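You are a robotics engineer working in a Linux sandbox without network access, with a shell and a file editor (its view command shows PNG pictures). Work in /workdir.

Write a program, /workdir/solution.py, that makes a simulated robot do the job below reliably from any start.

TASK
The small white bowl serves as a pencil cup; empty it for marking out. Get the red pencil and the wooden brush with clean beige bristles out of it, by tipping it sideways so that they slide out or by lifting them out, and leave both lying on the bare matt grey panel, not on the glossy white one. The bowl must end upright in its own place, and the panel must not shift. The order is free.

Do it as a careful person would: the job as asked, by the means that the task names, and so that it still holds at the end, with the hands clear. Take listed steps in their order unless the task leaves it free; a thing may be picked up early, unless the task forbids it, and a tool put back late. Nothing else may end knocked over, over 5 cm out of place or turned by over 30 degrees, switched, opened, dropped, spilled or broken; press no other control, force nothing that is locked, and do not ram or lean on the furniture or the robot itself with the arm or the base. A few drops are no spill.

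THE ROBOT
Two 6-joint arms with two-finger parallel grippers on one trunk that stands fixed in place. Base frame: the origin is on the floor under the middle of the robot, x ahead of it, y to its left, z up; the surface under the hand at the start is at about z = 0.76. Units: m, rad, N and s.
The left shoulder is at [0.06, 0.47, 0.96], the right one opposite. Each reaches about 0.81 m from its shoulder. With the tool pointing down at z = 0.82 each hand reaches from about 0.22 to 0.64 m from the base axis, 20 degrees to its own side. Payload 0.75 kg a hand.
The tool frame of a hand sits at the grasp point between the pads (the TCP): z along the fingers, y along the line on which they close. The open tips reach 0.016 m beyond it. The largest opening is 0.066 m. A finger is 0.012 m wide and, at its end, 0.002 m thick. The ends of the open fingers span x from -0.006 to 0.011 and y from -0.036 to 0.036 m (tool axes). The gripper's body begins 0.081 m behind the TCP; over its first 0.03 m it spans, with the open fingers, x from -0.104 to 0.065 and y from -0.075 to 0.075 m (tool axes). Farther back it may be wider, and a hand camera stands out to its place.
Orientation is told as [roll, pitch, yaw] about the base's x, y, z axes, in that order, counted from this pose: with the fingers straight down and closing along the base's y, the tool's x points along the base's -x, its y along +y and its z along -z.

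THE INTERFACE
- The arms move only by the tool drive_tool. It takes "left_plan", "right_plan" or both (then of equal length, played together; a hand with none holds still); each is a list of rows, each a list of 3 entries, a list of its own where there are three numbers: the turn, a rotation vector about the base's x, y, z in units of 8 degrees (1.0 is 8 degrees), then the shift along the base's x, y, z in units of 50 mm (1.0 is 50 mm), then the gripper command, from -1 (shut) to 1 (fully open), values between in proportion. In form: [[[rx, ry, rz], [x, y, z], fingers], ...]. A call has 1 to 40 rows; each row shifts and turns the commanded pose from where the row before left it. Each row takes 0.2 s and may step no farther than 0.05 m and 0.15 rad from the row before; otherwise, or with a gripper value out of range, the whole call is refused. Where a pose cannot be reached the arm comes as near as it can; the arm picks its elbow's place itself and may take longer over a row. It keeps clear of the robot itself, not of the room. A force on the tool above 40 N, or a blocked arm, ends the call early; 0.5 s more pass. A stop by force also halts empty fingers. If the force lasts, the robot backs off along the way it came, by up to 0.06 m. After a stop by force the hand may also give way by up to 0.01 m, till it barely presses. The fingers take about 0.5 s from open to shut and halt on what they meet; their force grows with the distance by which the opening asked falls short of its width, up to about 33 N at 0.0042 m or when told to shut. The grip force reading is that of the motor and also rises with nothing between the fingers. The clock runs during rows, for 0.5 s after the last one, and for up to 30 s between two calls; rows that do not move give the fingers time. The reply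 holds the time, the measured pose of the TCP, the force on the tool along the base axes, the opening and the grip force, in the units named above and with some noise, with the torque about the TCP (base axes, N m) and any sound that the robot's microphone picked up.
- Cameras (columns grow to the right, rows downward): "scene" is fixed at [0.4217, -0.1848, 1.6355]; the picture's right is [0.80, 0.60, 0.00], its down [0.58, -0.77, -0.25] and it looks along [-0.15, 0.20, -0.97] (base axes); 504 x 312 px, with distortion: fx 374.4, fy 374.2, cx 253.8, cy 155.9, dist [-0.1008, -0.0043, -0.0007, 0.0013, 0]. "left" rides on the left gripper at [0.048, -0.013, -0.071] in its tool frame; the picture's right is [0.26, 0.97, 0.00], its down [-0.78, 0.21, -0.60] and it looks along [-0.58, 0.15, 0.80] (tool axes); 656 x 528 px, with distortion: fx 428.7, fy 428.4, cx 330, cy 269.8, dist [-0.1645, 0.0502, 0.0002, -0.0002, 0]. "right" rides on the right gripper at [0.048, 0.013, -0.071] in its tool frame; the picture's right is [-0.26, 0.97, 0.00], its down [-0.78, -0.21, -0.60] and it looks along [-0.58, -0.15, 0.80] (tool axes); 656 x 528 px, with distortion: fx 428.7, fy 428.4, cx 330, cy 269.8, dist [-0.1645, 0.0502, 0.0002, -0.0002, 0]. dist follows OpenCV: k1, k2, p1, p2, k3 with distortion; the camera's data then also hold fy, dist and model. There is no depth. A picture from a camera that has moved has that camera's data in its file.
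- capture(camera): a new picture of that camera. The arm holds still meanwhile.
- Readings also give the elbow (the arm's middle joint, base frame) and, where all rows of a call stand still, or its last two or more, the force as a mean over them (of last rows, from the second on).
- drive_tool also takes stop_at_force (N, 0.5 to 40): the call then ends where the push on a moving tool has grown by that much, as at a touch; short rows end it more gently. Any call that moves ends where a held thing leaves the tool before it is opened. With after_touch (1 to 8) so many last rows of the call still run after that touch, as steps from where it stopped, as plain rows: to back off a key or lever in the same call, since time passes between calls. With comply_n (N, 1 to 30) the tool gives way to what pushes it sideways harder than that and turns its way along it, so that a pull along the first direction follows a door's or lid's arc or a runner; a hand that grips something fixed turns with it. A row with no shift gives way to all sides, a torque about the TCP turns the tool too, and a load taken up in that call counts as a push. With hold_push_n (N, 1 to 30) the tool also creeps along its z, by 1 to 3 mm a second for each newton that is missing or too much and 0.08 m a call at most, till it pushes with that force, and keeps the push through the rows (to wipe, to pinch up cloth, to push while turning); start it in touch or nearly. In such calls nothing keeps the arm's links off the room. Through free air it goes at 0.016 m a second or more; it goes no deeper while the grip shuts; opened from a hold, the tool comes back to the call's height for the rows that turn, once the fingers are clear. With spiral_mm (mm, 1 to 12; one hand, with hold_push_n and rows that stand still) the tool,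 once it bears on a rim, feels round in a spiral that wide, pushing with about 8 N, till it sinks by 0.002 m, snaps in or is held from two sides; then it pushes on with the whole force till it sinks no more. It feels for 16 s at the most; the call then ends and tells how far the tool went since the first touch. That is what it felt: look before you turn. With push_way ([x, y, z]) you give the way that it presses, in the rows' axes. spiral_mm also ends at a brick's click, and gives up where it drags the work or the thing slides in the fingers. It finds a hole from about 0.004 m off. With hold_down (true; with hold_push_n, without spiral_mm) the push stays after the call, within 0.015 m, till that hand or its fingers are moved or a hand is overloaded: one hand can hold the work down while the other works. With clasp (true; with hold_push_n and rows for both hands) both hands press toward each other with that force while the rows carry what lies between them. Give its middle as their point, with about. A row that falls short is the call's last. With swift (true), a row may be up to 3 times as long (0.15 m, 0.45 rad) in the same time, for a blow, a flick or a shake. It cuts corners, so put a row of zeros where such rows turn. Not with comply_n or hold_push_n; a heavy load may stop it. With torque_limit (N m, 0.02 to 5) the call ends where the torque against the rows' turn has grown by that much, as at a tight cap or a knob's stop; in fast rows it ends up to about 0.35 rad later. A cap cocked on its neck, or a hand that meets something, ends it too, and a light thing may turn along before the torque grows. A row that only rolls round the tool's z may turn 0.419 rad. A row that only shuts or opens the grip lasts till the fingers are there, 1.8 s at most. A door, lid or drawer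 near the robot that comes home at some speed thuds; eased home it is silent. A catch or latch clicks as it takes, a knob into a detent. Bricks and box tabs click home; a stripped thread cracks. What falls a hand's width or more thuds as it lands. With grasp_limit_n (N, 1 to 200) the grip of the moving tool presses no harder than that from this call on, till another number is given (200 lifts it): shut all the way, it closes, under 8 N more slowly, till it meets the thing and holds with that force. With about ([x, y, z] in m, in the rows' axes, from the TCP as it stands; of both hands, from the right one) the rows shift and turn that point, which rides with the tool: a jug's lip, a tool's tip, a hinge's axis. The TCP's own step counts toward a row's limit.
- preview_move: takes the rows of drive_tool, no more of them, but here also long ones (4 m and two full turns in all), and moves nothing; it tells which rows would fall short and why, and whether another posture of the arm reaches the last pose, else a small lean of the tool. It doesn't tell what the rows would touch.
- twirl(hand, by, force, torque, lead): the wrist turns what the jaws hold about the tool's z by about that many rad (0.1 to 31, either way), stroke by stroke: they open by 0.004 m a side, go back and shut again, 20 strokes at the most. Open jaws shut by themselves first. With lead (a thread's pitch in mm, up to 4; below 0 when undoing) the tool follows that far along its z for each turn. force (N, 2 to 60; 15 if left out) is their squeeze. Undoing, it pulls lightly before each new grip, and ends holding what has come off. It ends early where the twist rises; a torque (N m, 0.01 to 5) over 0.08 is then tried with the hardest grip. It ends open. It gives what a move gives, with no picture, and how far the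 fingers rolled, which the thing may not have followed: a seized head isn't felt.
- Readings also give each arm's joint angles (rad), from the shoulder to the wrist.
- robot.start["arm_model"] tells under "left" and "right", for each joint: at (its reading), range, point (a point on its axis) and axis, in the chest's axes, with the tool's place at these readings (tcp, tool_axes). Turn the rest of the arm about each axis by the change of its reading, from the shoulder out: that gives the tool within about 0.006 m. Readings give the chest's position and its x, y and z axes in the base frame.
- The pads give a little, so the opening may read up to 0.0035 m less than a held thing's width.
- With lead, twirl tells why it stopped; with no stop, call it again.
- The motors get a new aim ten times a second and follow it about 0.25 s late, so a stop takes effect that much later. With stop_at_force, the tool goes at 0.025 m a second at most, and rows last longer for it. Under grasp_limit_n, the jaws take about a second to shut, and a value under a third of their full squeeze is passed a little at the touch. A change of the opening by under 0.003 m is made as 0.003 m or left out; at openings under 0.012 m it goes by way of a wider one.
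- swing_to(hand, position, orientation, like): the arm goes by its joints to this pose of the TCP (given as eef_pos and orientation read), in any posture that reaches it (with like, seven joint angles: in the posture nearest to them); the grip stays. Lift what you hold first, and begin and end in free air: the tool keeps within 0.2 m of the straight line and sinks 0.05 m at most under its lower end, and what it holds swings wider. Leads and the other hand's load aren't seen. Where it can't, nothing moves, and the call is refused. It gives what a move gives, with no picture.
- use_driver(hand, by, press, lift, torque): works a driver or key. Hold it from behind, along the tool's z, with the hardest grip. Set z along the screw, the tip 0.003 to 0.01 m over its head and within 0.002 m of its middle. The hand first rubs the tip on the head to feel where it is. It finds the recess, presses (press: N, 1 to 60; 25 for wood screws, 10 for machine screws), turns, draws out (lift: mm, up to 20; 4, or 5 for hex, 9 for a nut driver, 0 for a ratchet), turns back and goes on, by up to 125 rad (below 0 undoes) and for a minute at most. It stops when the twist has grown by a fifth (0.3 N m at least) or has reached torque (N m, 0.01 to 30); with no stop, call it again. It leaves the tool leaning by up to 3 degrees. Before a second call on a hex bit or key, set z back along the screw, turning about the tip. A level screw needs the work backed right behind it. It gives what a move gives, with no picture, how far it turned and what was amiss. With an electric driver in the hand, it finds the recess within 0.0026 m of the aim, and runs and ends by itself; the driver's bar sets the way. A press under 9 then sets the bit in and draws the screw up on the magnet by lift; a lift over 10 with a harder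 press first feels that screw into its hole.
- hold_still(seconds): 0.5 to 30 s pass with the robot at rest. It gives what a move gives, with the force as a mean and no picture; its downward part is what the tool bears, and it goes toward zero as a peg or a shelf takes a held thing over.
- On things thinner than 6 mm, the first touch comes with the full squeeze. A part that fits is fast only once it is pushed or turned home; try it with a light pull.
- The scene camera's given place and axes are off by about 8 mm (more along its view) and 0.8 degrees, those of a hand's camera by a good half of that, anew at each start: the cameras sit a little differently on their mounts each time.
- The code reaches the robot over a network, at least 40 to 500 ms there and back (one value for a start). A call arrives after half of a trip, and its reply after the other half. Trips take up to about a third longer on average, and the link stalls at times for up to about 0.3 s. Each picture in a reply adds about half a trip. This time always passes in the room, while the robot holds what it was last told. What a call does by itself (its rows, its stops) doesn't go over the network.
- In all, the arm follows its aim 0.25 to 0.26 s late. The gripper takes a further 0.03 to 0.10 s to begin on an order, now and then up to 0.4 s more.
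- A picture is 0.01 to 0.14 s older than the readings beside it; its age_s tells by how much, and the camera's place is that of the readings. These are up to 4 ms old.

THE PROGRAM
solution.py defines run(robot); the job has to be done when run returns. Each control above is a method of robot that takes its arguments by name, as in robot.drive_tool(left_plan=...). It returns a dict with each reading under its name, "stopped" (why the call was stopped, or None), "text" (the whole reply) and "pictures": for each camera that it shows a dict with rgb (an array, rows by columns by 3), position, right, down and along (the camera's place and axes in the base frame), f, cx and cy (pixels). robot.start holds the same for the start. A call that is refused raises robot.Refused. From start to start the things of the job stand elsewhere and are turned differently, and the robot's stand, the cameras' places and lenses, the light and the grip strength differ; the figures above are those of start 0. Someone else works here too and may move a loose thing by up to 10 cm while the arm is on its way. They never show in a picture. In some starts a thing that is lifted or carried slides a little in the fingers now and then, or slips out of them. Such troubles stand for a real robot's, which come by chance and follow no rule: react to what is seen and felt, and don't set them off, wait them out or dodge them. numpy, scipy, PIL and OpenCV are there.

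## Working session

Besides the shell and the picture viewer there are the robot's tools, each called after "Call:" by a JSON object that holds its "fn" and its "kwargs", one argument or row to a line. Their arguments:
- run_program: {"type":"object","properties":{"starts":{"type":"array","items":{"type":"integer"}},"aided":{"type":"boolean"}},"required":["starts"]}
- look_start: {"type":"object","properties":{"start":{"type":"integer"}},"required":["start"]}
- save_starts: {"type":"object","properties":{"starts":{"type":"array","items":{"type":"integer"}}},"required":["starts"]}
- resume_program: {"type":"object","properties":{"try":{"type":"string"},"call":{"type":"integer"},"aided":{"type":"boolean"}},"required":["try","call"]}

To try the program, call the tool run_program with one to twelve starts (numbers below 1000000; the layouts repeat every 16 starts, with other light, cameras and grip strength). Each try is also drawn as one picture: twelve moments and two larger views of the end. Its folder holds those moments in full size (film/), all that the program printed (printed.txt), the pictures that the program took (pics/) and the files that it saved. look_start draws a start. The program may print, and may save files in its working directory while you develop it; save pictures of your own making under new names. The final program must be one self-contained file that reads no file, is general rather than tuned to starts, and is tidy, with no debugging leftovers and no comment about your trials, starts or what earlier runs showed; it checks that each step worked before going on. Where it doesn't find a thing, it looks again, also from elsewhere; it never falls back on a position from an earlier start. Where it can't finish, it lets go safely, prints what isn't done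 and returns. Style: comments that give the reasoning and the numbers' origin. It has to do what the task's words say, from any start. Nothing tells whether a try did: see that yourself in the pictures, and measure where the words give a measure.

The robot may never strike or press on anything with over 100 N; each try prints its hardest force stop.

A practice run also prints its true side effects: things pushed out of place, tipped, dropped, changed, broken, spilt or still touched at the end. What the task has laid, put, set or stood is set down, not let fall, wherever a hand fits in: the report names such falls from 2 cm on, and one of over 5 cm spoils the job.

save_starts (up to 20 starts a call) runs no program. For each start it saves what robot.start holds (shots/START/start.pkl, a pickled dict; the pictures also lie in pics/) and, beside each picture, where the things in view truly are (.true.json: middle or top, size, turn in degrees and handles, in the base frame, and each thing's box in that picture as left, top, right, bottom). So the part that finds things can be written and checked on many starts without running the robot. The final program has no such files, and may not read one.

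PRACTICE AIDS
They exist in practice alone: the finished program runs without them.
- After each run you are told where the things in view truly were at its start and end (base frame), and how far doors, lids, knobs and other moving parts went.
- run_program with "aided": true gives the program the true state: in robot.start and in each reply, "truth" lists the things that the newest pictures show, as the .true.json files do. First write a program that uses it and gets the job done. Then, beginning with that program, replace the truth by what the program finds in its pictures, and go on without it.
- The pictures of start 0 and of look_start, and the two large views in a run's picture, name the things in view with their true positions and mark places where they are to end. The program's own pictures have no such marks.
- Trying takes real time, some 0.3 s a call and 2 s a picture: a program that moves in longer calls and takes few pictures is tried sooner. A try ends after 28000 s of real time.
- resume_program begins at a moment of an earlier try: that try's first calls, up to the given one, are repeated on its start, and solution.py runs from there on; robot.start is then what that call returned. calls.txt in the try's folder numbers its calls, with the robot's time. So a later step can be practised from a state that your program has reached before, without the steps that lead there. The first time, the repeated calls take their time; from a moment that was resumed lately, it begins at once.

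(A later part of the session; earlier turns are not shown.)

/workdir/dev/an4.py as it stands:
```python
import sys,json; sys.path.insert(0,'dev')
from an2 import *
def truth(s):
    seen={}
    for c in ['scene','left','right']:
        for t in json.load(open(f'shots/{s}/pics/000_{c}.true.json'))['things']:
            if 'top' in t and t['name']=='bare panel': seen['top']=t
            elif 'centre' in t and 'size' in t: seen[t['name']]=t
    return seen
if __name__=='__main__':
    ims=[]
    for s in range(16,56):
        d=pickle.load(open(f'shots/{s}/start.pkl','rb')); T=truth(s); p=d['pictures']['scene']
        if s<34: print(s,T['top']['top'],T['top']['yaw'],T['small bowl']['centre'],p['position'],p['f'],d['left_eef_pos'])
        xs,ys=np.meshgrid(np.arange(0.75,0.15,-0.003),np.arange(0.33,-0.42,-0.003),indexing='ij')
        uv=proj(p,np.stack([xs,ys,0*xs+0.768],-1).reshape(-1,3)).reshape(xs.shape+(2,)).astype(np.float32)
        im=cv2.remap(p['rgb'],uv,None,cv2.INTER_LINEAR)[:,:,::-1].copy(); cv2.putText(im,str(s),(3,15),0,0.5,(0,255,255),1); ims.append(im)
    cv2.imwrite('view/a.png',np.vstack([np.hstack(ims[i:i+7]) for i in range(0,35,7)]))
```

```bash
cd /workdir && cat src/e_job.py
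```

```text
# ---------------------------------------------------------------------------- the job

ROUNDS = 14  # two moves do the job; the rest are for hand-overs, slips and things that were moved


def viewpoint(arm, target, yaw, distance, aside=0.0):
    """A pose, as upright and as near this yaw as the arm allows, from which its camera sees the
    target midway between the fingertips, or that far aside."""
    sight = unit(TIP_REACH * UP - arm.mount)
    outward = unit((target - arm.shoulder) * [1, 1, 0])
    options = product(np.radians(np.arange(-180, 180, 15)), np.radians(np.arange(-20, 41, 5)))
    for swing, lean in sorted(options, key=lambda option: abs(option[0]) + 2 * abs(option[1])):
        axes = turn(lean * np.cross(outward, UP)) @ turn((yaw + swing) * UP) @ FINGERS_DOWN
        tcp = target - axes @ (arm.mount + distance * sight + [0.0, aside, 0.0])
        back = -axes @ sight
        tcp = tcp + back * max(CARRY_Z + 0.015 - tcp[2], 0.0) / back[2]  # the tips stay over all things
        if arm.reaches(tcp, axes, spare=0.005):
            return tcp, axes
    raise Setback(f"the {arm.side} hand cannot look at {np.round(target, 2)}")


def yaw_of(hold, stick):
    """The hand's yaw when it holds the stick at this place."""
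    axes = hold.pose(stick.middle, stick.axis)[1]
    return np.arctan2(-axes[0, 1], axes[1, 1])


def inspect_panel(arm, bench, yaw):
    """Measures the panel with this hand, which also tells how the hand truly stands."""
    panel = bench.panel
    for _ in range(1 if arm.levelled else 2):
        arm.move(viewpoint(arm, panel.middle, yaw, 0.29))
        panel = measure_panel(arm, arm.look(), panel)
        if panel is None:
            raise Setback("the hand does not see the panel where it was")
        arm.levelled = True
    note("panel", panel, arm.error)
    return bench.aligned(panel)


def inspect_sticks(arm, bench, kind, yaw):
    """Measures the stick and what is near it. The first picture centres it between the fingers;
    two more, 6 cm apart, give its height. Returns the bench and each stick's sightings."""
    sticks, bowls = dict(bench.sticks), []
    seen = {each: [] for each, stick in sticks.items() if stick_distance(stick.line(), sticks[kind]).min() < 0.06}
    for distance, aside in ((0.24, 0.0), (0.20, -0.03), (0.20, 0.03)):
        arm.move(viewpoint(arm, sticks[kind].middle, yaw, distance, aside))
        picture = arm.look()
        for each in seen:
            sighting = sight_stick(picture, sticks[each])
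            if sighting:
                seen[each].append(sighting)
                sticks[each], _ = measure_stick(seen[each], bench.sticks[each])
            elif each is kind:
                raise Setback(f"the hand does not see the {kind.name} where it was")
        bowls.append(find_bowl(picture, bench.bowl))
    bowls = [bowl for bowl in bowls if bowl is not None]
    note("bowls", bowls)
    return replace(bench, sticks=sticks, bowl=np.mean(bowls, axis=0) if bowls else bench.bowl), seen


def close_in(hold, bench, seen):
    """Measures the stick twice more with the hand turned as it will grip, since the hand's error
    changes by up to a centimetre with its posture. Ends straight before the grasp."""
    arm, stick = hold.arm, bench.sticks[hold.stick.kind]
    tcp, axes = hold.pose(stick.middle, stick.axis)
    offsets = np.array([[0.0, 0.025 * np.sign(arm.mount[1]), -0.075], [0.0, 0.0, -0.035]])
    # The fingers stay wide open for these looks, so beside the bowl they are taken from farther back.
    while min(clearance(hold, tcp + axes @ offset, axes, bench, FULL_OPENING) for offset in offsets) < 0.002:
        offsets[:, 2] -= 0.01
    for offset in offsets:
        tcp, axes = hold.pose(stick.middle, stick.axis)
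        arm.move((arm.within_reach(tcp + axes @ offset, axes), axes), pace=0.015)
        sighting = sight_stick(arm.look(), stick)
        if sighting is None:
            raise Setback(f"the {stick.kind.name} is no longer under the hand")
        seen = seen + [sighting]
        stick, misfit = measure_stick(seen, bench.sticks[stick.kind])
        note("close fit", stick, misfit, [sighting], offset)
        if misfit > 10:  # it counts in standard errors, and is about 3 for a stick at rest
            raise Setback(f"the {stick.kind.name} has moved")
    return stick


def ease_off(arm, aim):
    """A hand that has stopped short of its aim bears on the panel, and its fingers would drag that along
    as they open or shut. The least step upward that the shoulder follows takes the load off."""
    if arm.tcp[2] > aim[2] + 0.0012:
        arm.move((arm.tcp + 0.0025 * UP, arm.axes), fine=True)
        note("eased", arm.tcp - aim)


def take(hold, stick, panel):
    """Grips the stick, and returns the hold as it turned out."""
    arm = hold.arm
    tcp, axes = hold.pose(stick.middle, stick.axis)
    arm.grip(hold.opening)
    arm.approach(tcp, axes, axes[:, 2], (0.02, 0.006, 0.0))
    note("at grasp", np.r_[(arm.tcp - tcp) @ axes, turn_vector(axes.T @ arm.axes)])
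    if lies_flat(stick) and panel.margin(tcp) > -hold.opening / 2:
        ease_off(arm, tcp)
    arm.grip(0.0)
    note("grip", arm.grip_width)
    if not arm.holding:
        raise Setback(f"the fingers missed the {stick.kind.name}")
    if arm.grip_width > stick.kind.gripped + 0.003:
        arm.grip(arm.grip_width + PLAY)
        raise Setback(f"the fingers caught more than the {stick.kind.name}")
    middle = (stick.middle - arm.tcp) @ arm.axes * [1, 0, 1]  # the fingers have centred it
    return replace(hold, stick=Stick(stick.kind, middle, unit(stick.axis @ arm.axes * [1, 0, 1])))


def carry(hold, spot):
    """Up till the stick is out of the bowl, then level and over to above the spot."""
    arm = hold.arm
    stick = hold.placed(arm.tcp, arm.axes)
    lift = UP * max(RIM_Z + 0.015 - stick.line(2)[:, 2].min(), 0.0)
    lift += 0.025 * stick.axis[2] * stick.axis  # its lower end draws back from the bowl's wall
    arm.move((arm.within_reach(arm.tcp + lift, arm.axes), arm.axes), pace=0.012, fine=True)
    poses = [hold.pose(np.r_[place.middle[:2], CARRY_Z], unit(place.axis * [1, 1, 0])) for place in (stick, spot)]
    arm.move(*[(arm.within_reach(tcp, axes), axes) for tcp, axes in poses], pace=0.018)
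    if not arm.holding:
        raise Setback(f"the {stick.kind.name} has slipped out")


def lay(hold, spot, floor):
    """Sets the stick down. The fingertips stay 4 mm over the floor, or they might drag the panel."""
    arm = hold.arm
    tcp, axes = hold.pose(spot.middle, spot.axis)
    tips = tcp + gripper_points(0.01)[0] @ axes.T
    tcp = tcp + UP * max(floor + 0.004 - tips[:, 2].min(), 0.0)
    arm.move((arm.within_reach(tcp + 0.03 * UP, axes), axes), pace=0.015)
    arm.approach(tcp, axes, -UP, (0.015, 0.005, 0.0))
    note("at release", arm.tcp - tcp, hold.placed(arm.tcp, arm.axes))
    if not arm.holding:
        raise Setback(f"the {spot.kind.name} has slipped out")
    ease_off(arm, tcp)
    arm.grip(hold.opening)
    arm.move((arm.within_reach(arm.tcp - 0.03 * axes[:, 2], axes), axes), pace=0.01, fine=True)


class Job:
    """Surveys the bench and moves one stick at a time, till both are seen lying on the panel."""

    def __init__(self, robot):
        self.robot = robot
        self.troubles = (Setback, robot.Refused, ValueError)  # the last is a fit that breaks down
        self.arms = [Arm(robot, side) for side in ("left", "right")]
        self.pending = list(KINDS)
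        self.scene_shift = np.zeros(3)
        self.laid = {}     # what a hand has set down on the panel, and where; not what fell there
        self.taken = None  # the last hold, and the place that its stick came from
        self.failed = []   # the planned holds that came to nothing

    def park(self):
        for arm in self.arms:
            arm.rise(CARRY_Z + 0.04)
        for arm in self.arms:
            arm.park()

    def overviews(self, likely):
        """The scene camera's picture and then, for as long as more are wanted, the hands' from above:
        first of the likely places, which the caller fills in as it finds them, then of the whole bench."""
        self.park()
        picture = Picture(self.robot.capture(camera="scene")["pictures"]["scene"])
        picture.place += self.scene_shift
        yield picture
        for arm in self.arms:
            side = np.sign(arm.shoulder[1])
            for x, y in [place[:2] for place in likely] + [(0.50, 0.20 * side), (0.32, 0.22 * side), (0.32, 0.0)]:
                with suppress(Setback):
                    arm.move(viewpoint(arm, np.array([x, y, TABLE_Z]), 0.0, 0.36))
                    yield arm.look()
            arm.park()

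    def survey(self):
        """Finds the bowl, the panel and the sticks, as far as any camera shows them."""
        first, bowl, panel, sticks, likely = None, None, None, {}, []
        for picture in self.overviews(likely):
            first, seen = first or picture, find_panel(picture)
            panel = panel or seen
            if seen and np.linalg.norm(panel.middle - seen.middle) < 0.06:
                picture.place += panel.middle - seen.middle  # brings the cameras to agree
            bowl = find_bowl(picture) if bowl is None else bowl
            if bowl is not None and panel:
                likely[:] = bowl, panel.middle
                sticks = {kind: stick for kind in KINDS
                          if (stick := sticks.get(kind) or find_stick(picture, kind, bowl, panel))}
            if len(sticks) == len(KINDS):
                break
        self.park()
        if not likely:
            raise Setback("the bowl or the grey panel is not in sight")
        note("survey", panel, bowl, *sticks.values())
        return Bench(first, panel, bowl, sticks)

    def take_stock(self):
        """Surveys the bench. A stick is done if it was set down by hand and is now seen
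        on the panel, and not across the other."""
        bench = self.survey()
        done = [kind for kind, stick in bench.sticks.items()
                if kind in self.laid and lies_on(stick, bench.panel)
                and all(stick_distance(stick.line(50), other).min() > 0 for other in bench.others(kind))]
        self.pending = [kind for kind in KINDS if kind not in done]
        return bench

    def choose(self, bench, kinds, arms):
        """The best next move of one of these kinds with one of these arms."""
        plans = [plan_move(bench.sticks[kind], bench, arm, self.arms, self.failed)
                 for kind, arm in product(kinds, arms)]
        if not any(plans):
            raise Setback("what is left is out of sight, out of reach or has no room for the fingers")
        return min(filter(None, plans), key=lambda plan: plan.cost)

    def move_one(self, survey, kinds):
        """Plans a move from the survey, plans it anew from the hand's own measurements, and makes it."""
        plan = self.choose(survey, kinds, self.arms)
        note("plan", plan)
        kind, arm = plan.hold.stick.kind, plan.hold.arm
        try:
            bench = inspect_panel(arm, survey, yaw_of(plan.hold, plan.spot))
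            # Later plans profit from what the hand tells of the scene camera's error, which is under 4 cm.
            self.scene_shift = np.clip(self.scene_shift + bench.panel.middle - survey.panel.middle, -0.04, 0.04)
            bench, seen = inspect_sticks(arm, bench, kind, yaw_of(plan.hold, bench.sticks[kind]))
            measured = [each for each in kinds if len(seen.get(each, ())) == len(seen[kind])]
            plan = self.choose(bench, measured, [arm])
            note("plan", plan)
            self.follow(plan, bench, seen[plan.hold.stick.kind])
        except self.troubles:
            self.failed.append(plan.hold)
            raise

    def follow(self, plan, bench, seen):
        """Takes the stick, carries it and sets it down; each step raises a Setback if it fails."""
        stick = close_in(plan.hold, bench, seen)
        self.laid.pop(stick.kind, None)
        hold = take(plan.hold, stick, bench.panel)
        self.taken = hold, stick
        carry(hold, plan.spot)
        lay(hold, plan.spot, bench.floor(plan.spot.middle))
        if plan.final:
            self.laid[stick.kind] = plan.spot

    def let_go(self):
        """Puts back what a hand still holds after a setback, or failing that lowers it where it is."""
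        for arm in self.arms:
            if arm.holding and self.taken:
                hold, origin = self.taken
                with suppress(*self.troubles):
                    carry(hold, origin)
                    lay(hold, origin.shifted(0.004 * UP), TABLE_Z)
            if arm.holding:
                arm.sink_and_open()
        self.taken = None

    def round(self):
        """Surveys the bench, and moves one stick if any is left."""
        survey = self.take_stock()
        # One that was laid and is now covered cannot be taken, but it is still in the way.
        bench = replace(survey, sticks={**self.laid, **survey.sticks})
        # One that is done is moved again only if it leaves no room for the other.
        crowded = any(not len(panel_spots(kind, bench, self.arms[0])[0]) for kind in self.pending)
        if self.pending:
            self.move_one(bench, [kind for kind in survey.sticks if kind in self.pending or crowded])

    def run(self):
        for _ in range(ROUNDS):
            try:
                self.let_go()
                self.round()
            except self.troubles as trouble:
                print("Setback:", trouble)
                note("SETBACK", repr(trouble))
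            if not self.pending:
                print("The pencil and the brush lie on the grey panel.")
                return
        with suppress(*self.troubles):
            self.let_go()
            self.take_stock()
        print("Not seen lying on the grey panel:", ", ".join(kind.name for kind in self.pending) or "nothing")


def run(robot):
    Job(robot).run()
```

```bash
cd /workdir && cat dev/build.sh dev/final.sh dev/probe.py dev/spy.py dev/heldview.py dev/slides.py dev/ev.py; ls runs | tail -30
```

```text
#!/bin/bash
cd /workdir
cat src/a_head.py src/b_see.py src/c_arm.py src/d_plan.py src/e_job.py dev/spy.py > solution.py
python -m py_compile solution.py
#!/bin/bash
cd /workdir
cat src/a_head.py src/b_see.py src/c_arm.py src/d_plan.py src/e_job.py | grep -v -E '^\s*note\(' > solution.py
python -m py_compile solution.py

# ======================= development only: pictures of the held stick
_move, _take = Arm.move, take
_held = []
def _snap(arm, tag):
    r = arm.robot.capture(camera=arm.side)
    _held.append(dict(tag=tag, side=arm.side, pic=r['pictures'][arm.side], truth=r.get('truth'), hold=_probe['hold'].stick, shift=arm.mount_shift,
                      mount=arm.mount, mount_axes=arm.mount_axes, tcp=arm.tcp, axes=arm.axes, rtcp=arm.read_tcp, raxes=arm.read_axes, width=arm.grip_width))
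    h = _held[-1]; s = h.pop('hold'); h['hold'] = (s.kind.name, s.middle, s.axis)
    pickle.dump(_held, open('held.pkl', 'wb'))
_probe = dict(hold=None, n=9)
def take(hold, stick, panel):
    h = _take(hold, stick, panel); _probe.update(hold=h, n=0); _snap(h.arm, 0); return h
def _mv(self, *a, **k):
    _move(self, *a, **k)
    if self.holding and _probe['n'] < 2:
        _probe['n'] += 1; _snap(self, _probe['n'])
Arm.move = _mv


# ======================= development only
import pickle, traceback, time as _time
def _fmt(a):
    if isinstance(a, Stick):
        return f"[{a.kind.name[:3]} {np.round(a.middle*1e3,1)} yaw {np.degrees(np.arctan2(a.axis[1],a.axis[0])):.1f} rise {np.degrees(np.arcsin(a.axis[2])):.1f}]"
    if isinstance(a, Panel):
        return f"[panel {np.round(a.middle[:2]*1e3,1)} yaw {np.degrees(wrap(a.yaw,np.pi)):.1f}]"
    if isinstance(a, Plan):
        h=a.hold
        return f"[{h.arm.side} c={a.cost:.1f} final={a.final} s={-h.stick.middle@h.stick.axis*1e3:.0f} way={np.sign(h.stick.axis[0]):.0f} lean={np.degrees(np.arcsin(h.stick.axis[2])):.0f} -> {_fmt(a.spot)}]"
    if isinstance(a, Sighting):
        return f"<{a.length*1e3:.0f} w{a.width*1e3:.1f} {int(a.whole[0])}{int(a.whole[1])}>"
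    if isinstance(a, (list,tuple)):
        return ' '.join(_fmt(b) for b in a)
    if isinstance(a, np.ndarray):
        if a.shape==(6,): return f"{np.round(a[:3]*1e3,1)} {np.round(np.degrees(a[3:]),2)}"
        return str(np.round(a*1e3,1)) if np.abs(a).max()<1 else str(np.round(a,1))
    if isinstance(a, (float,np.floating)):
        return f"{a:.4f}" if abs(a)<0.1 else f"{a:.1f}"
    return str(a)
_notes=open('notes.txt','w')
def note(*a):
    _notes.write(f"{_spy.n:3d} "+_fmt(a)+"\n"); _notes.flush()
class Spy:
    def __init__(s, robot):
        s.r=robot; s.start=robot.start; s.Refused=robot.Refused; s.log=[]; s.n=0; s.last={}
    def __getattr__(s, name):
        f=getattr(s.r,name)
        def call(**k):
            s.n+=1
            try: r=f(**k)
            except Exception as e:
                s.log.append((name,k,('refused',str(e)))); raise
            s.log.append((name,k,r))
            if r.get('stopped'): note('STOPPED',r['stopped'],r['text'][:300].replace('\n',' | '))
            if 'sound' in r.get('text','') or 'heard' in r.get('text',''): note('SOUND',[l for l in r['text'].split('\n') if 'sound' in l or 'heard' in l])
            if name=='capture':
                for t in r.get('truth',[]):
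                    if t['name'] in('pencil','paint brush','small bowl','bare panel') and 'centre' in t and 'size' in t:
                        v=(tuple(t['centre']),t['yaw'],t.get('tilt'))
                        if s.last.get(t['name'])!=v: s.last[t['name']]=v; note('   TRUE',t['name'],*v[0:1].__class__(np.array(x) for x in v[0:1]),v[1],v[2],str(t.get('foot_top_z')))
            return r
        return call
_run=run
def run(robot):
    global _spy
    _spy=Spy(robot); t0=_time.process_time()
    try: _run(_spy)
    except Exception: traceback.print_exc(); note(traceback.format_exc())
    note('cpu',_time.process_time()-t0)
    pickle.dump((robot.start,_spy.log),open('log.pkl','wb'))
import sys,pickle
import numpy as np
from PIL import Image, ImageDraw
items=[a.split(':') for a in sys.argv[2:]]
W,H=328,264
m=Image.new('RGB',(W*6,H*((len(items)+1)//2)))
for i,(r,k) in enumerate(items):
    h=pickle.load(open(f'runs/{r}/held.pkl','rb')); st=[j for j,x in enumerate(h) if x['tag']==0][int(k)]
    for c in range(3):
        if st+c<len(h) and h[st+c]['tag']==c:
            im=Image.fromarray(h[st+c]['pic']['rgb']).resize((W,H)); ImageDraw.Draw(im).text((3,3),f"{r} {k} {c} {h[st+c]['side']} way {np.sign(h[st+c]['hold'][2][0]):.0f}",fill=(255,0,0))
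            m.paste(im,(W*(3*(i%2)+c),H*(i//2)))
m.save(sys.argv[1])
import sys,pickle,glob,re,os
import numpy as np
from scipy.spatial.transform import Rotation
FD=np.diag([-1.,1,-1])
def true_axis(t):
    L=t['size'][0]; f,top=t['foot_top_z']; th=0.007 if t['name']=='pencil' else 0.008
    r=0
    for _ in range(4): r=np.arcsin(np.clip((top-f-th*np.cos(r)*(0.75 if t['name']=='pencil' else 0.9))/L,0,1))
    return np.radians(t['yaw']),r
if __name__=='__main__':
 for pat in sys.argv[1:]:
  for r in sorted(glob.glob(f'runs/{pat}*')):
    if not os.path.exists(r+'/log.pkl'): continue
    start,log=pickle.load(open(r+'/log.pkl','rb')); seq=[]; out=[]
    def flush():
        global seq
        if len(seq)>1 and abs(seq[0][2])<45 and (abs(seq[1][2]-seq[0][2])>5 or max(abs(s[3]-seq[0][3]) for s in seq)>8):
            nm=seq[0][0]; out.append(nm[:5]+' '+' '.join(f'{a:.0f},{b:.0f},{p:.0f} foot{f:.0f}' for _,a,b,p,f in seq[:1])+' | '+'  '.join(f'{a-seq[0][1]:.0f},{b-seq[0][2]:.0f},{p-seq[0][3]:.0f} f{f:.0f}' for _,a,b,p,f in seq[1:]))
        seq=[]
    for i,(name,k,rep) in enumerate(log):
        if not isinstance(rep,dict) or name!='drive_tool': continue
        side='left' if 'left_plan' in k else 'right'
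        if k[side+'_plan'][-1][2]>-0.99: flush(); continue
        tcp=np.array(rep[side+'_eef_pos']); ax=Rotation.from_euler('xyz',rep[side+'_orientation']).as_matrix()@FD
        ts=[t for t in rep.get('truth',[]) if t['name'] in('pencil','paint brush') and 'centre' in t]
        if not ts: continue
        if seq: ts=[t for t in ts if t['name']==seq[0][0]]
        else:
            w=rep[side+'_grip_width']; ts=[t for t in ts if (t['name']=='pencil')==(w<0.0075)]
        if not ts: continue
        t=ts[0]; loc=(np.array(t['centre'])-tcp)@ax*1e3
        yaw,tl=true_axis(t)
        a=np.array([np.cos(yaw)*np.cos(tl),np.sin(yaw)*np.cos(tl),-np.sin(tl)])@ax
        p=np.degrees(np.arctan(a[2]/a[0]))
        seq.append((t['name'],loc[0],loc[2],p,(t['foot_top_z'][0]-0.76)*1e3))
        if rep['stopped']: seq=[]
    flush()
    for o in out: print(r[5:],o)
import sys,pickle,glob,re; sys.path.insert(0,'dev')
exec(open('src/a_head.py').read())
np.set_printoptions(precision=0,suppress=True,linewidth=200)
for pat in sys.argv[1:]:
  for r in sorted(glob.glob(f'runs/{pat}*'),key=lambda r:int(r.split('start')[1])):
    start,log=pickle.load(open(r+'/log.pkl','rb')); first={}; last={}
    for rep in [start]+[l[2] for l in log if isinstance(l[2],dict)]:
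        for t in rep.get('truth',[]):
            n='top' if t['name']=='bare panel' and 'top' in t else t['name']
            if n!='top' and 'centre' not in t: continue
            if n in('pencil','paint brush','small bowl','top'): first.setdefault(n,t); last[n]=t
    N=open(r+'/notes.txt').read()
    o=f'{r[5:]} n={len(log)}'
    if 'top' in last:
        P=Panel(np.array(last['top']['top']),np.radians(last['top']['yaw'])); S={}
        for k,n in((PENCIL,'pencil'),(BRUSH,'paint brush')):
            t=last[n]; S[k]=Stick(k,np.array(t['centre']),heading(np.radians(t['yaw']))); o+=f" {k.name[:3]} m{P.margin(S[k].line()).min()*1e3:.0f} z{t['centre'][2]*1e3:.0f}"
        gap=np.linalg.norm(S[PENCIL].line(60)[:,None]-S[BRUSH].line(60),axis=-1).min()
        o+=f" gap{gap*1e3:.0f} dpanel {np.linalg.norm(np.subtract(last['top']['top'],first['top']['top']))*1e3:.0f}/{last['top']['yaw']-first['top']['yaw']:.0f} dbowl {np.linalg.norm(np.subtract(last['small bowl']['centre'],first['small bowl']['centre']))*1e3:.0f}"
    f=lambda s:'/'.join(f'{float(v):.0f}' for v in s.split())
    o+=' | grasp '+' '.join(f(m) for m in re.findall(r'at grasp \[([^\]]*)\]',N))+' | w '+' '.join(f'{float(m)*1e3:.1f}' for m in re.findall(r'grip ([-\d.]+)',N))
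    o+=' | rel '+' '.join(f(m) for m in re.findall(r'at release \[([^\]]*)\]',N))
    o+=' | misfit '+str(max([float(m) for m in re.findall(r'close fit \[.*?rise [-\d.]+\] ([\d.]+)',N)]+[0]))
    print(o)
    for m in re.findall(r'(\d+ SETBACK.*|.*SOUND.*|.*Error.*)',N): print('      ',m[:140])
021_start65
021_start66
021_start67
022_start1004
022_start123463
022_start20021
022_start31337
022_start500010
022_start654321
022_start68
022_start69
022_start70
022_start71
022_start77782
022_start999999
023_start69
024_start69
025_start69
026_start0
026_start10
026_start12
026_start14
026_start15
026_start16
026_start4
026_start56
026_start69
026_start7
026_start9
026_start999999
```

```bash
cd /workdir && python dev/slides.py 026; python dev/ev.py 026; cat dev/t_plan.py; cat dev/t_s12.py
```

```text
026_start0 paint -39,25,-23 foot18 | 0,-1,-0 f61  7,0,-5 f76  8,3,-10 f13  9,3,-9 f7  6,-1,-3 f7  5,-4,-0 f7
026_start10 penci -19,9,-7 foot18 | 3,10,-13 f72  2,13,17 f72  3,13,17 f15  3,11,14 f6  2,8,9 f6  2,7,5 f6
026_start16 penci -35,35,-38 foot18 | 9,9,-16 f32  9,-1,-13 f65  10,-1,-13 f15  8,-2,-11 f4  6,-5,-5 f5  6,-5,-5 f5  5,-5,-5 f5
026_start56 paint -36,18,-19 foot17 | 12,24,-30 f7  12,21,-31 f34  0,6,-5 f41  -2,-6,-10 f24  -2,-12,-18 f8  -2,-12,-18 f7  -2,-12,-18 f7
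026_start69 paint -51,27,-23 foot17 | 0,-1,0 f70  25,32,-35 f21  8,15,-13 f26  2,4,-8 f22  1,0,-13 f14  1,-0,-13 f14  0,-1,-13 f13
026_start7 penci -38,13,-15 foot19 | 9,23,-35 f11  11,24,-40 f22  -2,6,-8 f37  -4,-5,-8 f24  -4,-10,-14 f11  -4,-11,-18 f7
026_start7 penci -15,15,16 foot6 | -18,121,-1 f6
026_start7 penci 23,10,6 foot8 | 0,0,-1 f69  1,-0,-6 f106  1,-1,-6 f53  0,-7,6 f19  -1,-9,12 f7  -2,-9,9 f7  -1,-9,9 f7
026_start7 penci 30,10,3 foot26 | 1,-1,-1 f71  -1,-2,3 f105  -1,-3,3 f56  -1,-6,11 f26  -2,-12,20 f7  -3,-12,20 f7  -3,-12,20 f7
026_start7 penci 28,17,10 foot19 | -0,-0,0 f59  -2,-2,0 f98  -2,-11,14 f34  -2,-12,16 f7  -2,-12,15 f6  -2,-12,13 f6  -3,-12,13 f6
026_start7 penci 18,2,41 foot-2 | 0,0,0 f68  2,2,-46 f105  1,-4,-35 f40  -5,-13,-15 f6  -1,-8,-30 f6  -0,-7,-32 f6
026_start7 penci -1,13,1 foot7 | 0,2,3 f58  1,1,3 f102  -0,2,10 f28  -0,2,11 f6  -0,1,3 f6  -0,0,0 f7
026_start999999 penci -29,23,-28 foot19 | 8,12,-21 f33  7,14,-20 f53  7,13,-20 f5  4,9,-12 f4  3,7,-9 f5  0,5,-3 f6
026_start0 n=103 pen m16 z772 bru m13 z772 gap42 dpanel 0/0 dbowl 0 | grasp -1/-1/1 1/1/1 -0/0/-0 | w 14.6 3.7 5.4 | rel 1/2/-0 -1/1/-1 1/-2/2 | misfit 2.8
026_start4 n=69 pen m9 z772 bru m15 z772 gap38 dpanel 1/0 dbowl 0 | grasp 0/-1/1 0/-2/1 | w 14.5 6.0 | rel 0/-1/-0 -0/-0/0 | misfit 3.4
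026_start7 n=330 pen m15 z772 bru m7 z772 gap33 dpanel 57/-4 dbowl 377 | grasp 1/0/3 0/-0/1 0/-0/-0 0/1/-0 1/0/0 0/0/-1 -0/0/-1 0/-2/-4 1/0/-1 | w 14.4 5.6 0.0 6.0 6.2 6.2 5.2 5.6 13.0 | rel -0/-1/1 1/-2/0 1/3/6 1/-1/3 2/1/7 1/-1/1 -1/0/-1 2/0/1 | misfit 6.8
       100 SETBACK Setback('the fingers missed the brush')
026_start9 n=69 pen m3 z772 bru m17 z772 gap54 dpanel 0/0 dbowl 0 | grasp 1/0/-0 -1/2/-1 | w 14.7 6.3 | rel -2/-1/-0 -0/-0/-0 | misfit 3.0
026_start10 n=70 pen m8 z772 bru m13 z772 gap46 dpanel 0/0 dbowl 0 | grasp -1/1/-1 -1/-0/-1 | w 6.1 15.8 | rel 1/-1/-0 2/1/2 | misfit 2.4
026_start12 n=149 pen m4 z772 bru m11 z772 gap50 dpanel 4/0 dbowl 0 | grasp 1/-0/0 -0/1/-1 -2/1/-0 0/1/-0 | w 6.0 6.0 5.5 14.6 | rel -0/1/1 -2/-2/-3 1/0/2 -0/0/-2 | misfit 23.7
       50 SETBACK Setback('the pencil has moved')
026_start14 n=69 pen m11 z772 bru m13 z772 gap42 dpanel 0/0 dbowl 0 | grasp -2/-1/-0 -1/-0/0 | w 15.1 5.0 | rel -0/-1/-1 1/0/0 | misfit 2.3
026_start15 n=69 pen m6 z772 bru m15 z772 gap41 dpanel 0/0 dbowl 0 | grasp 0/-1/1 -0/-1/0 | w 14.6 6.0 | rel 0/-0/-0 -1/0/-2 | misfit 2.5
026_start16 n=70 pen m13 z772 bru m16 z772 gap28 dpanel 0/0 dbowl 0 | grasp -2/-2/1 -1/-0/0 | w 14.4 6.0 | rel 0/-0/0 -0/-3/2 | misfit 2.8
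026_start56 n=140 pen m11 z772 bru m16 z772 gap49 dpanel 148/-17 dbowl 274 | grasp 0/-0/2 -1/1/-0 -0/0/-3 -0/1/-2 | w 14.5 14.5 6.0 12.9 | rel 1/-2/2 -0/0/0 1/1/1 | misfit 4.3
       74 SETBACK Setback('the right arm stopped: stopped in row 5 (right hand): the held thing left the tool; the commanded pose is now the measur
026_start69 n=248 pen m-63 z791 bru m-23 z800 gap22 dpanel 108/-25 dbowl 345 | grasp -1/0/0 | w 14.5 | rel -0/-2/5 | misfit 2.9
       53 SETBACK Setback('the bowl or the grey panel is not in sight')
       68 SETBACK Setback('the bowl or the grey panel is not in sight')
       83 SETBACK Setback('the bowl or the grey panel is not in sight')
       98 SETBACK Setback('the bowl or the grey panel is not in sight')
       113 SETBACK Setback('the bowl or the grey panel is not in sight')
       128 SETBACK Setback('the bowl or the grey panel is not in sight')
       143 SETBACK Setback('the bowl or the grey panel is not in sight')
       158 SETBACK Setback('the bowl or the grey panel is not in sight')
       173 SETBACK Setback('the bowl or the grey panel is not in sight')
       188 SETBACK Setback('the bowl or the grey panel is not in sight')
       203 SETBACK Setback('the bowl or the grey panel is not in sight')
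       218 SETBACK Setback('the bowl or the grey panel is not in sight')
       233 SETBACK Setback('the bowl or the grey panel is not in sight')
026_start999999 n=103 pen m16 z772 bru m-4 z772 gap41 dpanel 4/0 dbowl 0 | grasp 1/-2/1 0/-1/1 1/0/1 | w 14.4 5.6 5.6 | rel -0/0/-0 -1/1/-3 1/2/1 | misfit 2.5
       65 SETBACK Setback('the left arm stopped: stopped in row 1 (left hand): the force on the tool passed its limit at 40 N (the readings are fro
import sys,json,pickle,time,glob; sys.path.insert(0,'dev')
exec(''.join(open(f'src/{n}.py').read() for n in ('a_head','b_see','c_arm','d_plan')))
from an4 import truth
np.set_printoptions(precision=2,suppress=True,linewidth=200)
class Fake: pass
rng=np.random.default_rng(0); close=float(sys.argv[1])
for n in range(16):
    rob=Fake(); rob.start=pickle.load(open(f'shots/{n}/start.pkl','rb')); T=truth(n)
    arms=[Arm(rob,s) for s in ('left','right')]
    sc=Picture(rob.start['pictures']['scene']); sc.warm[sc.hidden]=0; sc.yellow[sc.hidden]=0; sc.light[sc.hidden]=0; sc.hidden[:]=False
    pan=Panel(np.array(T['top']['top']),np.radians(T['bare panel']['yaw'])); bowl=np.r_[T['small bowl']['centre'][:2],RIM_Z]
    sticks={k:Stick(k,np.array(T[m]['centre']),heading(np.radians(T[m]['yaw']+180),0.345)) for k,m in ((PENCIL,'pencil'),(BRUSH,'paint brush'))}
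    sticks[BRUSH]=sticks[BRUSH].shifted([-close,0,0])
    b=Bench(sc,pan,bowl,sticks); o=f'{n:2d}'
    for i in range(4):
        t0=time.time()
        ps=[p for p in (plan_move(s,b,a,arms,[]) for s in b.sticks.values() for a in arms if pan.margin(s.middle)<0) if p]
        if not ps: break
        p=min(ps,key=lambda p:p.cost); h=p.hold; st=b.sticks[h.stick.kind]
        g=h.pose(st.middle,st.axis); q=h.pose(p.spot.middle,p.spot.axis)
        o+=f" | {st.kind.name[:3]} {h.arm.side[0]} {'panel' if p.final else 'mat'} c={p.cost:.1f} p={((TIP_REACH-BITE)*UP-h.stick.middle)@h.stick.axis*1e3:.0f} w{np.sign(h.stick.axis[0]):.0f} y{h.stick.middle[1]*1e3:.0f} ln {np.degrees(np.arccos(-g[1][2,2])):.0f}/{np.degrees(np.arccos(-q[1][2,2])):.0f} m{pan.margin(p.spot.line()).min()*1e3:.0f} {time.time()-t0:.0f}s"
        b=replace(b,sticks={**b.sticks,st.kind:p.spot})
    print(o)
import sys,pickle
exec(''.join(open(f'src/{n}.py').read() for n in ('a_head','b_see','c_arm','d_plan')))
from PIL import Image
start,log=pickle.load(open(f'runs/{sys.argv[1]}/log.pkl','rb'))
tiles=[]
for i in map(int,sys.argv[2:]):
    d=log[i-1][2]['pictures']['scene']; P=Picture(d); pan=find_panel(P); u,v=P.project(pan.middle).astype(int)
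    for s in sightings(P,PENCIL,PANEL_Z*UP,UP): print(i,np.round(s.ends*1e3),round(s.length*1e3),s.whole,round(s.width*1e3,1),[round(float(end_mark(e,PENCIL)),2) for e in (s.reversed(),s)])
    c=np.clip(P.colour(PENCIL)*400,0,255).astype(np.uint8)
    tiles.append(np.vstack([cv2.resize(x[v-60:v+60,u-60:u+60],(480,480),interpolation=cv2.INTER_NEAREST) for x in (d['rgb'],np.dstack([c]*3))]))
Image.fromarray(np.hstack(tiles)).save('view/t.png')
```

```bash
cd /workdir && python dev/heldview.py view/h.png 026_start69:0 026_start56:0 026_start7:1 026_start999999:1 026_start16:1 026_start10:0 026_start0:0 026_start4:0 && python dev/t_plan.py 0
```

```text
 0 | bru l mat c=3.2 p=-10 w1 y0 ln 10/10 m-125 1s | bru r panel c=0.0 p=-0 w-1 y0 ln 0/0 m18 2s | pen l mat c=3.5 p=-15 w1 y0 ln 15/5 m-127 1s | pen r panel c=0.2 p=-0 w-1 y0 ln 0/0 m15 1s
 1 | bru r panel c=1.4 p=-10 w-1 y0 ln 25/5 m18 1s | pen r panel c=1.5 p=-15 w-1 y0 ln 20/0 m15 1s
 2 | pen r panel c=2.2 p=-15 w-1 y0 ln 30/10 m15 1s | bru r panel c=7.9 p=-20 w-1 y0 ln 35/15 m18 0s
 3 | bru r panel c=1.4 p=-10 w-1 y0 ln 25/5 m18 1s | pen r panel c=1.5 p=-15 w-1 y0 ln 20/0 m15 1s
 4 | bru l mat c=5.5 p=-10 w1 y0 ln 10/10 m-103 2s | bru r panel c=0.4 p=-0 w-1 y0 ln 5/5 m18 2s | pen l mat c=7.0 p=-15 w1 y0 ln 15/5 m-245 1s | pen r panel c=0.8 p=0 w1 y0 ln 5/5 m15 1s
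 5 | bru l panel c=4.2 p=-15 w1 y0 ln 15/35 m18 1s | pen l mat c=4.9 p=-15 w1 y0 ln 15/5 m-127 1s | pen r panel c=0.4 p=-0 w-1 y0 ln 0/0 m15 1s
 6 | pen r panel c=2.5 p=-15 w-1 y0 ln 35/15 m15 1s | bru l mat c=4.4 p=-10 w1 y0 ln 10/10 m-205 1s | bru r panel c=0.4 p=-0 w-1 y0 ln 5/5 m18 1s
 7 | pen r panel c=2.5 p=-15 w-1 y0 ln 35/15 m15 1s | bru l panel c=1.8 p=-15 w1 y0 ln 5/25 m16 1s
 8 | bru l panel c=1.9 p=-10 w1 y0 ln 5/15 m16 1s | pen l panel c=3.5 p=-20 w1 y0 ln 10/30 m15 1s
 9 | bru l panel c=1.5 p=-10 w1 y0 ln 0/20 m18 1s | pen l panel c=1.5 p=-15 w1 y0 ln 5/15 m15 1s
10 | pen r panel c=2.5 p=-15 w-1 y0 ln 35/15 m15 1s | bru l mat c=3.3 p=-10 w1 y0 ln 10/10 m-186 1s | bru r panel c=0.1 p=-0 w-1 y0 ln 0/0 m18 1s
11 | bru r panel c=1.4 p=-10 w-1 y0 ln 25/5 m18 1s | pen r panel c=1.5 p=-15 w-1 y0 ln 20/0 m15 1s
12 | pen r panel c=2.5 p=-15 w-1 y0 ln 35/15 m15 1s | bru l panel c=2.6 p=-10 w1 y0 ln 5/25 m13 1s
13 | bru r panel c=1.4 p=-10 w-1 y0 ln 25/5 m18 1s | pen r panel c=1.5 p=-15 w-1 y0 ln 20/nan m15 1s
14 | bru r panel c=1.4 p=-10 w-1 y0 ln 25/5 m18 1s | pen r panel c=1.5 p=-15 w-1 y0 ln 20/nan m15 1s
15 | bru l mat c=3.1 p=-10 w1 y0 ln 10/10 m-159 1s | bru r panel c=0.1 p=-0 w-1 y0 ln 0/nan m18 2s | pen l mat c=3.5 p=-15 w1 y0 ln 10/10 m-165 1s | pen r panel c=0.3 p=-0 w-1 y0 ln 0/nan m15 1s/workdir/dev/t_plan.py:21: RuntimeWarning: invalid value encountered in arccos
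  o+=f" | {st.kind.name[:3]} {h.arm.side[0]} {'panel' if p.final else 'mat'} c={p.cost:.1f} p={((TIP_REACH-BITE)*UP-h.stick.middle)@h.stick.axis*1e3:.0f} w{np.sign(h.stick.axis[0]):.0f} y{h.stick.middle[1]*1e3:.0f} ln {np.degrees(np.arccos(-g[1][2,2])):.0f}/{np.degrees(np.arccos(-q[1][2,2])):.0f} m{pan.margin(p.spot.line()).min()*1e3:.0f} {time.time()-t0:.0f}s"
```

View /workdir/view/h.png

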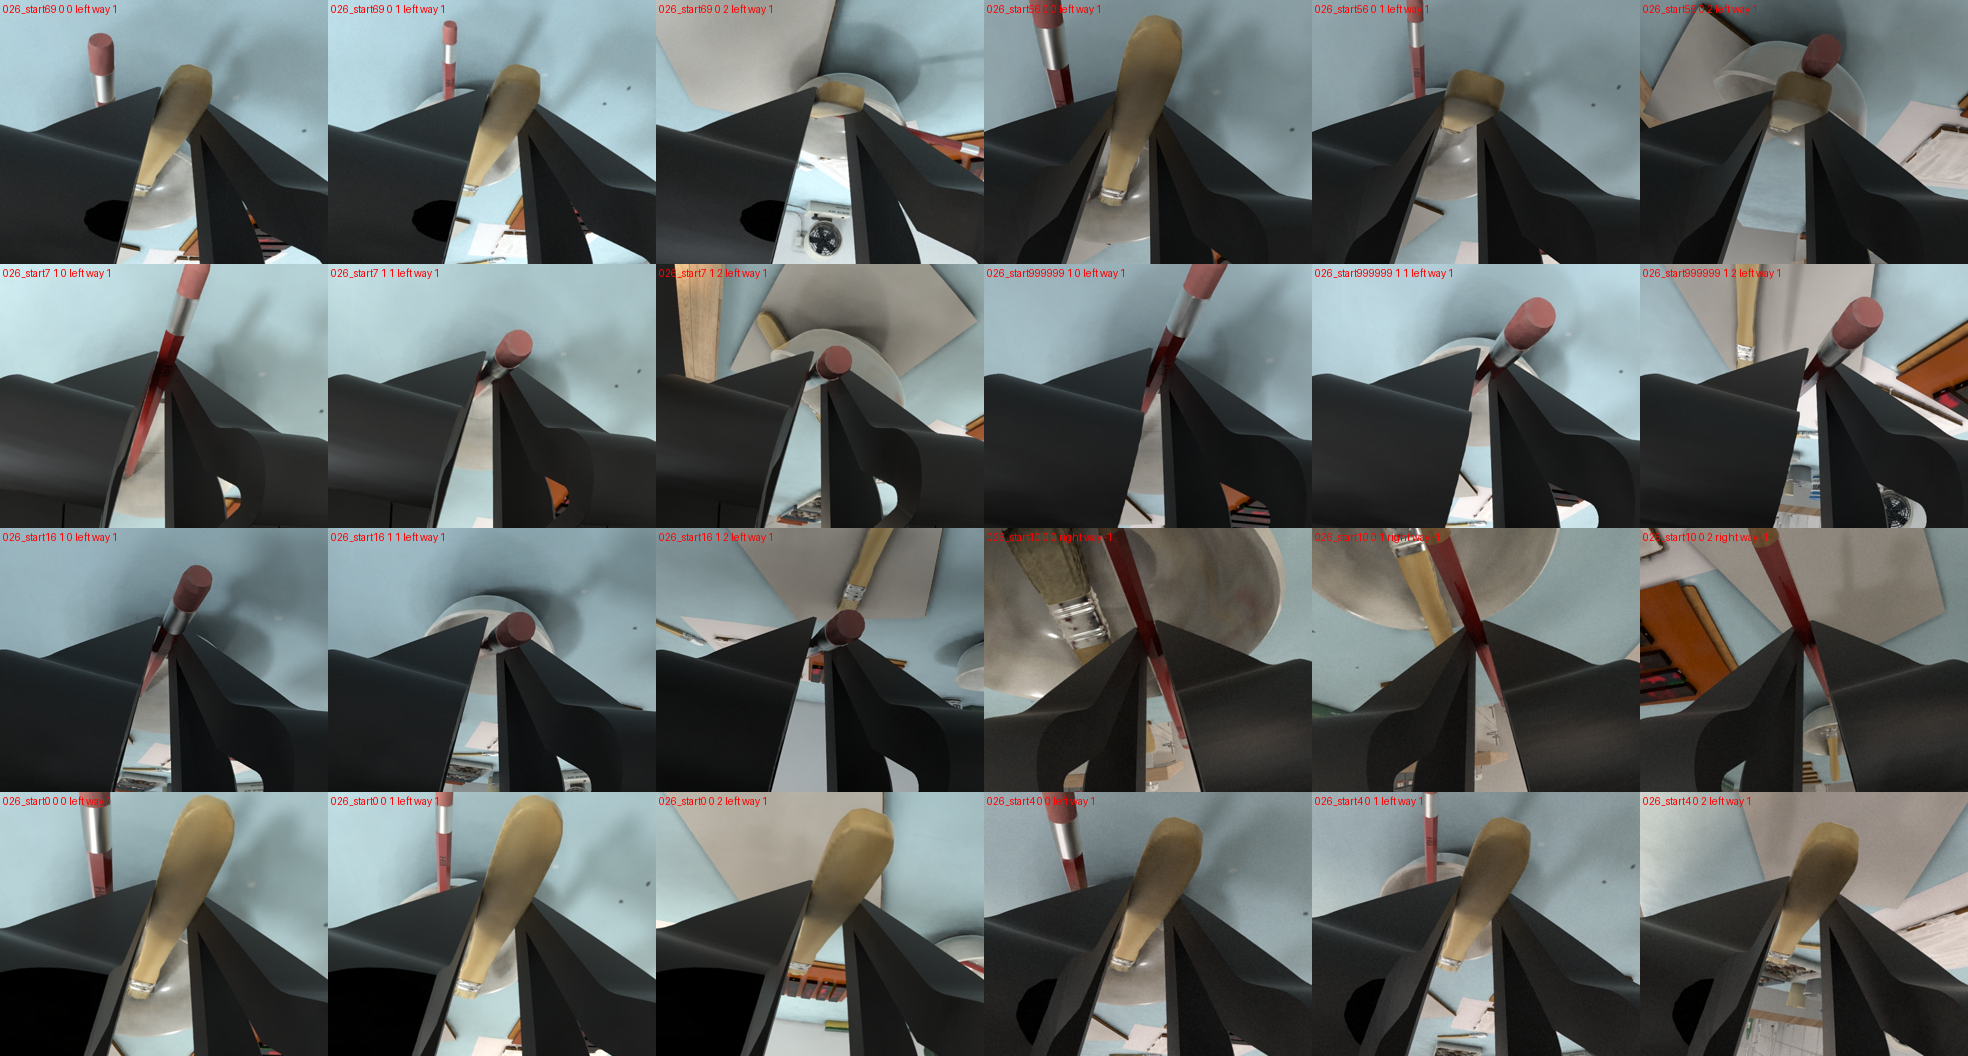

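```bash
cd /workdir && cat dev/seq.py; cat runs/026_start999999/notes.txt | cut -c1-220 | sed -n 1,90p
```

```text
import sys,pickle
import numpy as np
start,log=pickle.load(open(f'runs/{sys.argv[1]}/log.pkl','rb'))
for i in range(int(sys.argv[2]),int(sys.argv[3])+1):
    name,k,rep=log[i-1]
    if name=='capture' or not isinstance(rep,dict): print(i,name); continue
    side='left' if 'left_plan' in k or k.get('hand')=='left' else 'right'
    o=f"{i} {name[:5]} {side[0]} n={len(k.get(side+'_plan',[]))} {np.round(np.array(rep[side+'_eef_pos'])*1e3,1)} F{rep[side+'_force']} w{rep[side+'_grip_width']*1e3:.1f}"
    for t in rep.get('truth',[]):
        if t['name'] in('pencil','paint brush','small bowl','bare panel') and 'centre' in t:
            o+=f" | {t['name'][:3]} {[int(round(v*1e3)) for v in t['centre']]} {t['yaw']:.0f} f{t['foot_top_z'][0]*1e3:.0f}"
    print(o, 'STOP' if rep['stopped'] else '')
  5    TRUE pencil [435. 149. 810.] -90.0 23 [0.778, 0.842]
  5    TRUE paint brush [460. 149. 809.] -93.0 20 [0.776, 0.842]
  5 survey [panel [ 436. -136.] yaw 36.0] [468. 112. 811.] [pen [452.3 150.8 811. ] yaw 91.8 rise 20.4] [bru [477.  147.6 810.9] yaw 88.2 rise 21.1]
  5 plan [left c=1.9 final=True s=53 way=1 lean=-25 -> [bru [ 416.6 -150.1  772. ] yaw 111.0 rise 0.0]]
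  7    TRUE bare panel [ 415. -138.  764.] 35.0 0 [0.76, 0.768]
  7    TRUE small bowl [450. 110. 786.] -90.0 0 [0.76, 0.811]
  9 panel [panel [ 417.9 -138.8] yaw 37.5] [ 0.   0.  -3.2] [ 1.54 -1.78  0.  ]
 15 bowls [457.9 105.2 811. ] [459.9 105.2 811. ] [453.9 105.2 811. ]
 15 plan [left c=1.7 final=True s=43 way=1 lean=-25 -> [bru [ 398.8 -153.5  772. ] yaw 107.5 rise 0.0]]
 17 close fit [bru [464.2 144.  809.6] yaw 90.8 rise 18.7] 2.0 <121 w15.8 11> [  0. -25. -75.]
 19 close fit [bru [463.4 143.3 809.6] yaw 91.0 rise 19.0] 2.3 <121 w15.1 10> [  0.   0. -35.]
 23 at grasp [ 0.8 -2.1  1.4] [0.6  0.32 0.14]
 24 grip 0.0144
 25    TRUE paint brush [460. 148. 809.] -92.0 20 [0.777, 0.841]
 27    TRUE paint brush [463. 156. 857.] -93.0 23 [0.821, 0.893]
 29    TRUE paint brush [ 394. -148.  856.] -75.0 5 [0.845, 0.867]
 33 at release [-0.3  0.2 -0.1] [bru [ 398.3 -153.3  783.9] yaw 107.3 rise 0.2]
 38    TRUE paint brush [ 394. -150.  772.] -76.0 0 [0.767, 0.777]
 38 survey [panel [ 418. -140.] yaw 36.0] [450. 108. 811.] [pen [434.1 147.9 811. ] yaw 91.7 rise 20.4] [bru [ 398.8 -152.8  768. ] yaw 105.3 rise 0.0]
 38 plan [left c=1.9 final=True s=43 way=1 lean=-25 -> [pen [ 437.4 -125.9  771.8] yaw 106.0 rise 0.0]]
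 40 panel [panel [ 418.2 -139. ] yaw 37.5] [ 0.   0.  -3.2] [ 1.61 -1.76  0.  ]
 46 bowls [458.2 107.  811. ] [458.2 105.  811. ] [452.2 107.  811. ]
 46 plan [left c=1.9 final=True s=43 way=1 lean=-25 -> [pen [ 440.4 -122.   771.8] yaw 107.5 rise 0.0]]
 48 close fit [pen [439.5 144.2 805.8] yaw 94.2 rise 18.2] 2.2 <142 w6.6 11> [  0. -25. -75.]
 50 close fit [pen [438.7 143.3 806.3] yaw 94.4 rise 18.4] 2.5 <145 w6.5 11> [  0.   0. -35.]
 54 at grasp [ 0.1 -1.   0.8] [0.12 0.07 0.09]
 55 grip 0.0056
 56    TRUE pencil [434. 149. 810.] -90.0 23 [0.779, 0.842]
 58    TRUE pencil [436. 162. 851.] -90.0 42 [0.793, 0.908]
 60    TRUE pencil [ 435. -115.  848.] -75.0 27 [0.813, 0.883]
 64 at release [-0.6  1.3 -3. ] [pen [ 439.7 -120.7  780.4] yaw 107.4 rise 0.0]
 65 STOPPED stopped in row 1 (left hand): the force on the tool passed its limit at 40 N (the readings are from after the stop); the commanded pose is now the measured one time: 104.8 | left_eef_pos: [0.4283, -0.0805, 0.
 65 SETBACK Setback('the left arm stopped: stopped in row 1 (left hand): the force on the tool passed its limit at 40 N (the readings are from after the stop); the commanded pose is now the measured one')
 69    TRUE pencil [ 431. -115.  772.] -82.0 54 [0.767, 0.777]
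 69    TRUE paint brush [ 373. -139.  772.] -86.0 0 [0.767, 0.777]
 69 survey [panel [ 418. -140.] yaw 36.0] [450. 110. 811.] [pen [ 435.5 -115.2  768. ] yaw 98.7 rise 0.0] [bru [ 377.6 -142.   768. ] yaw 94.0 rise 0.0]
 69 plan [right c=0.2 final=True s=-0 way=-1 lean=0 -> [bru [ 388.9 -161.2  772. ] yaw 111.0 rise 0.0]]
 71    TRUE bare panel [ 416. -141.  764.] 35.0 0 [0.76, 0.768]
 73 panel [panel [ 419.8 -138.5] yaw 35.4] [0.  0.  0.6] [ 3.04  2.13 -0.  ]
 79 bowls [449.8 125.5 811. ] [445.8 111.5 811. ]
 79 plan [right c=0.1 final=True s=-0 way=-1 lean=0 -> [pen [ 426.3 -133.9  771.8] yaw 90.4 rise 0.0]]
 81 close fit [pen [ 435.  -109.9  772.7] yaw 99.3 rise 0.3] 1.3 <112 w6.4 01> [  0.  25. -75.]
 83 close fit [pen [ 434.9 -111.1  772.4] yaw 99.3 rise 0.3] 1.5 <108 w6.1 01> [  0.   0. -35.]
 87 at grasp [1.2 0.2 0.8] [-0.01  0.24  0.12]
 88 grip 0.0056
 89    TRUE pencil [ 434. -114.  774.] -82.0 43 [0.767, 0.78]
 89    TRUE paint brush [ 374. -137.  772.] -85.0 1 [0.767, 0.778]
 91    TRUE pencil [ 434. -114.  829.] -81.0 43 [0.822, 0.836]
 91    TRUE paint brush [ 375. -137.  772.] -85.0 0 [0.767, 0.777]
 91    TRUE bare panel [ 417. -141.  764.] 35.0 0 [0.76, 0.768]
 93    TRUE pencil [ 425. -137.  869.] -90.0 43 [0.862, 0.875]
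 97 at release [0.7 1.9 1.2] [pen [ 427.  -131.9  779.3] yaw 90.5 rise 0.6]
 98 eased [1.2 2.2 3.7]
103    TRUE pencil [ 425. -135.  772.] -91.0 18 [0.767, 0.777]
103 survey [panel [ 420. -138.] yaw 36.0] [452. 112. 811.] [pen [ 431.2 -134.3  768. ] yaw 89.3 rise 0.0] [bru [ 381.2 -138.2  768. ] yaw 95.7 rise 0.0]
103 cpu 14.6
```

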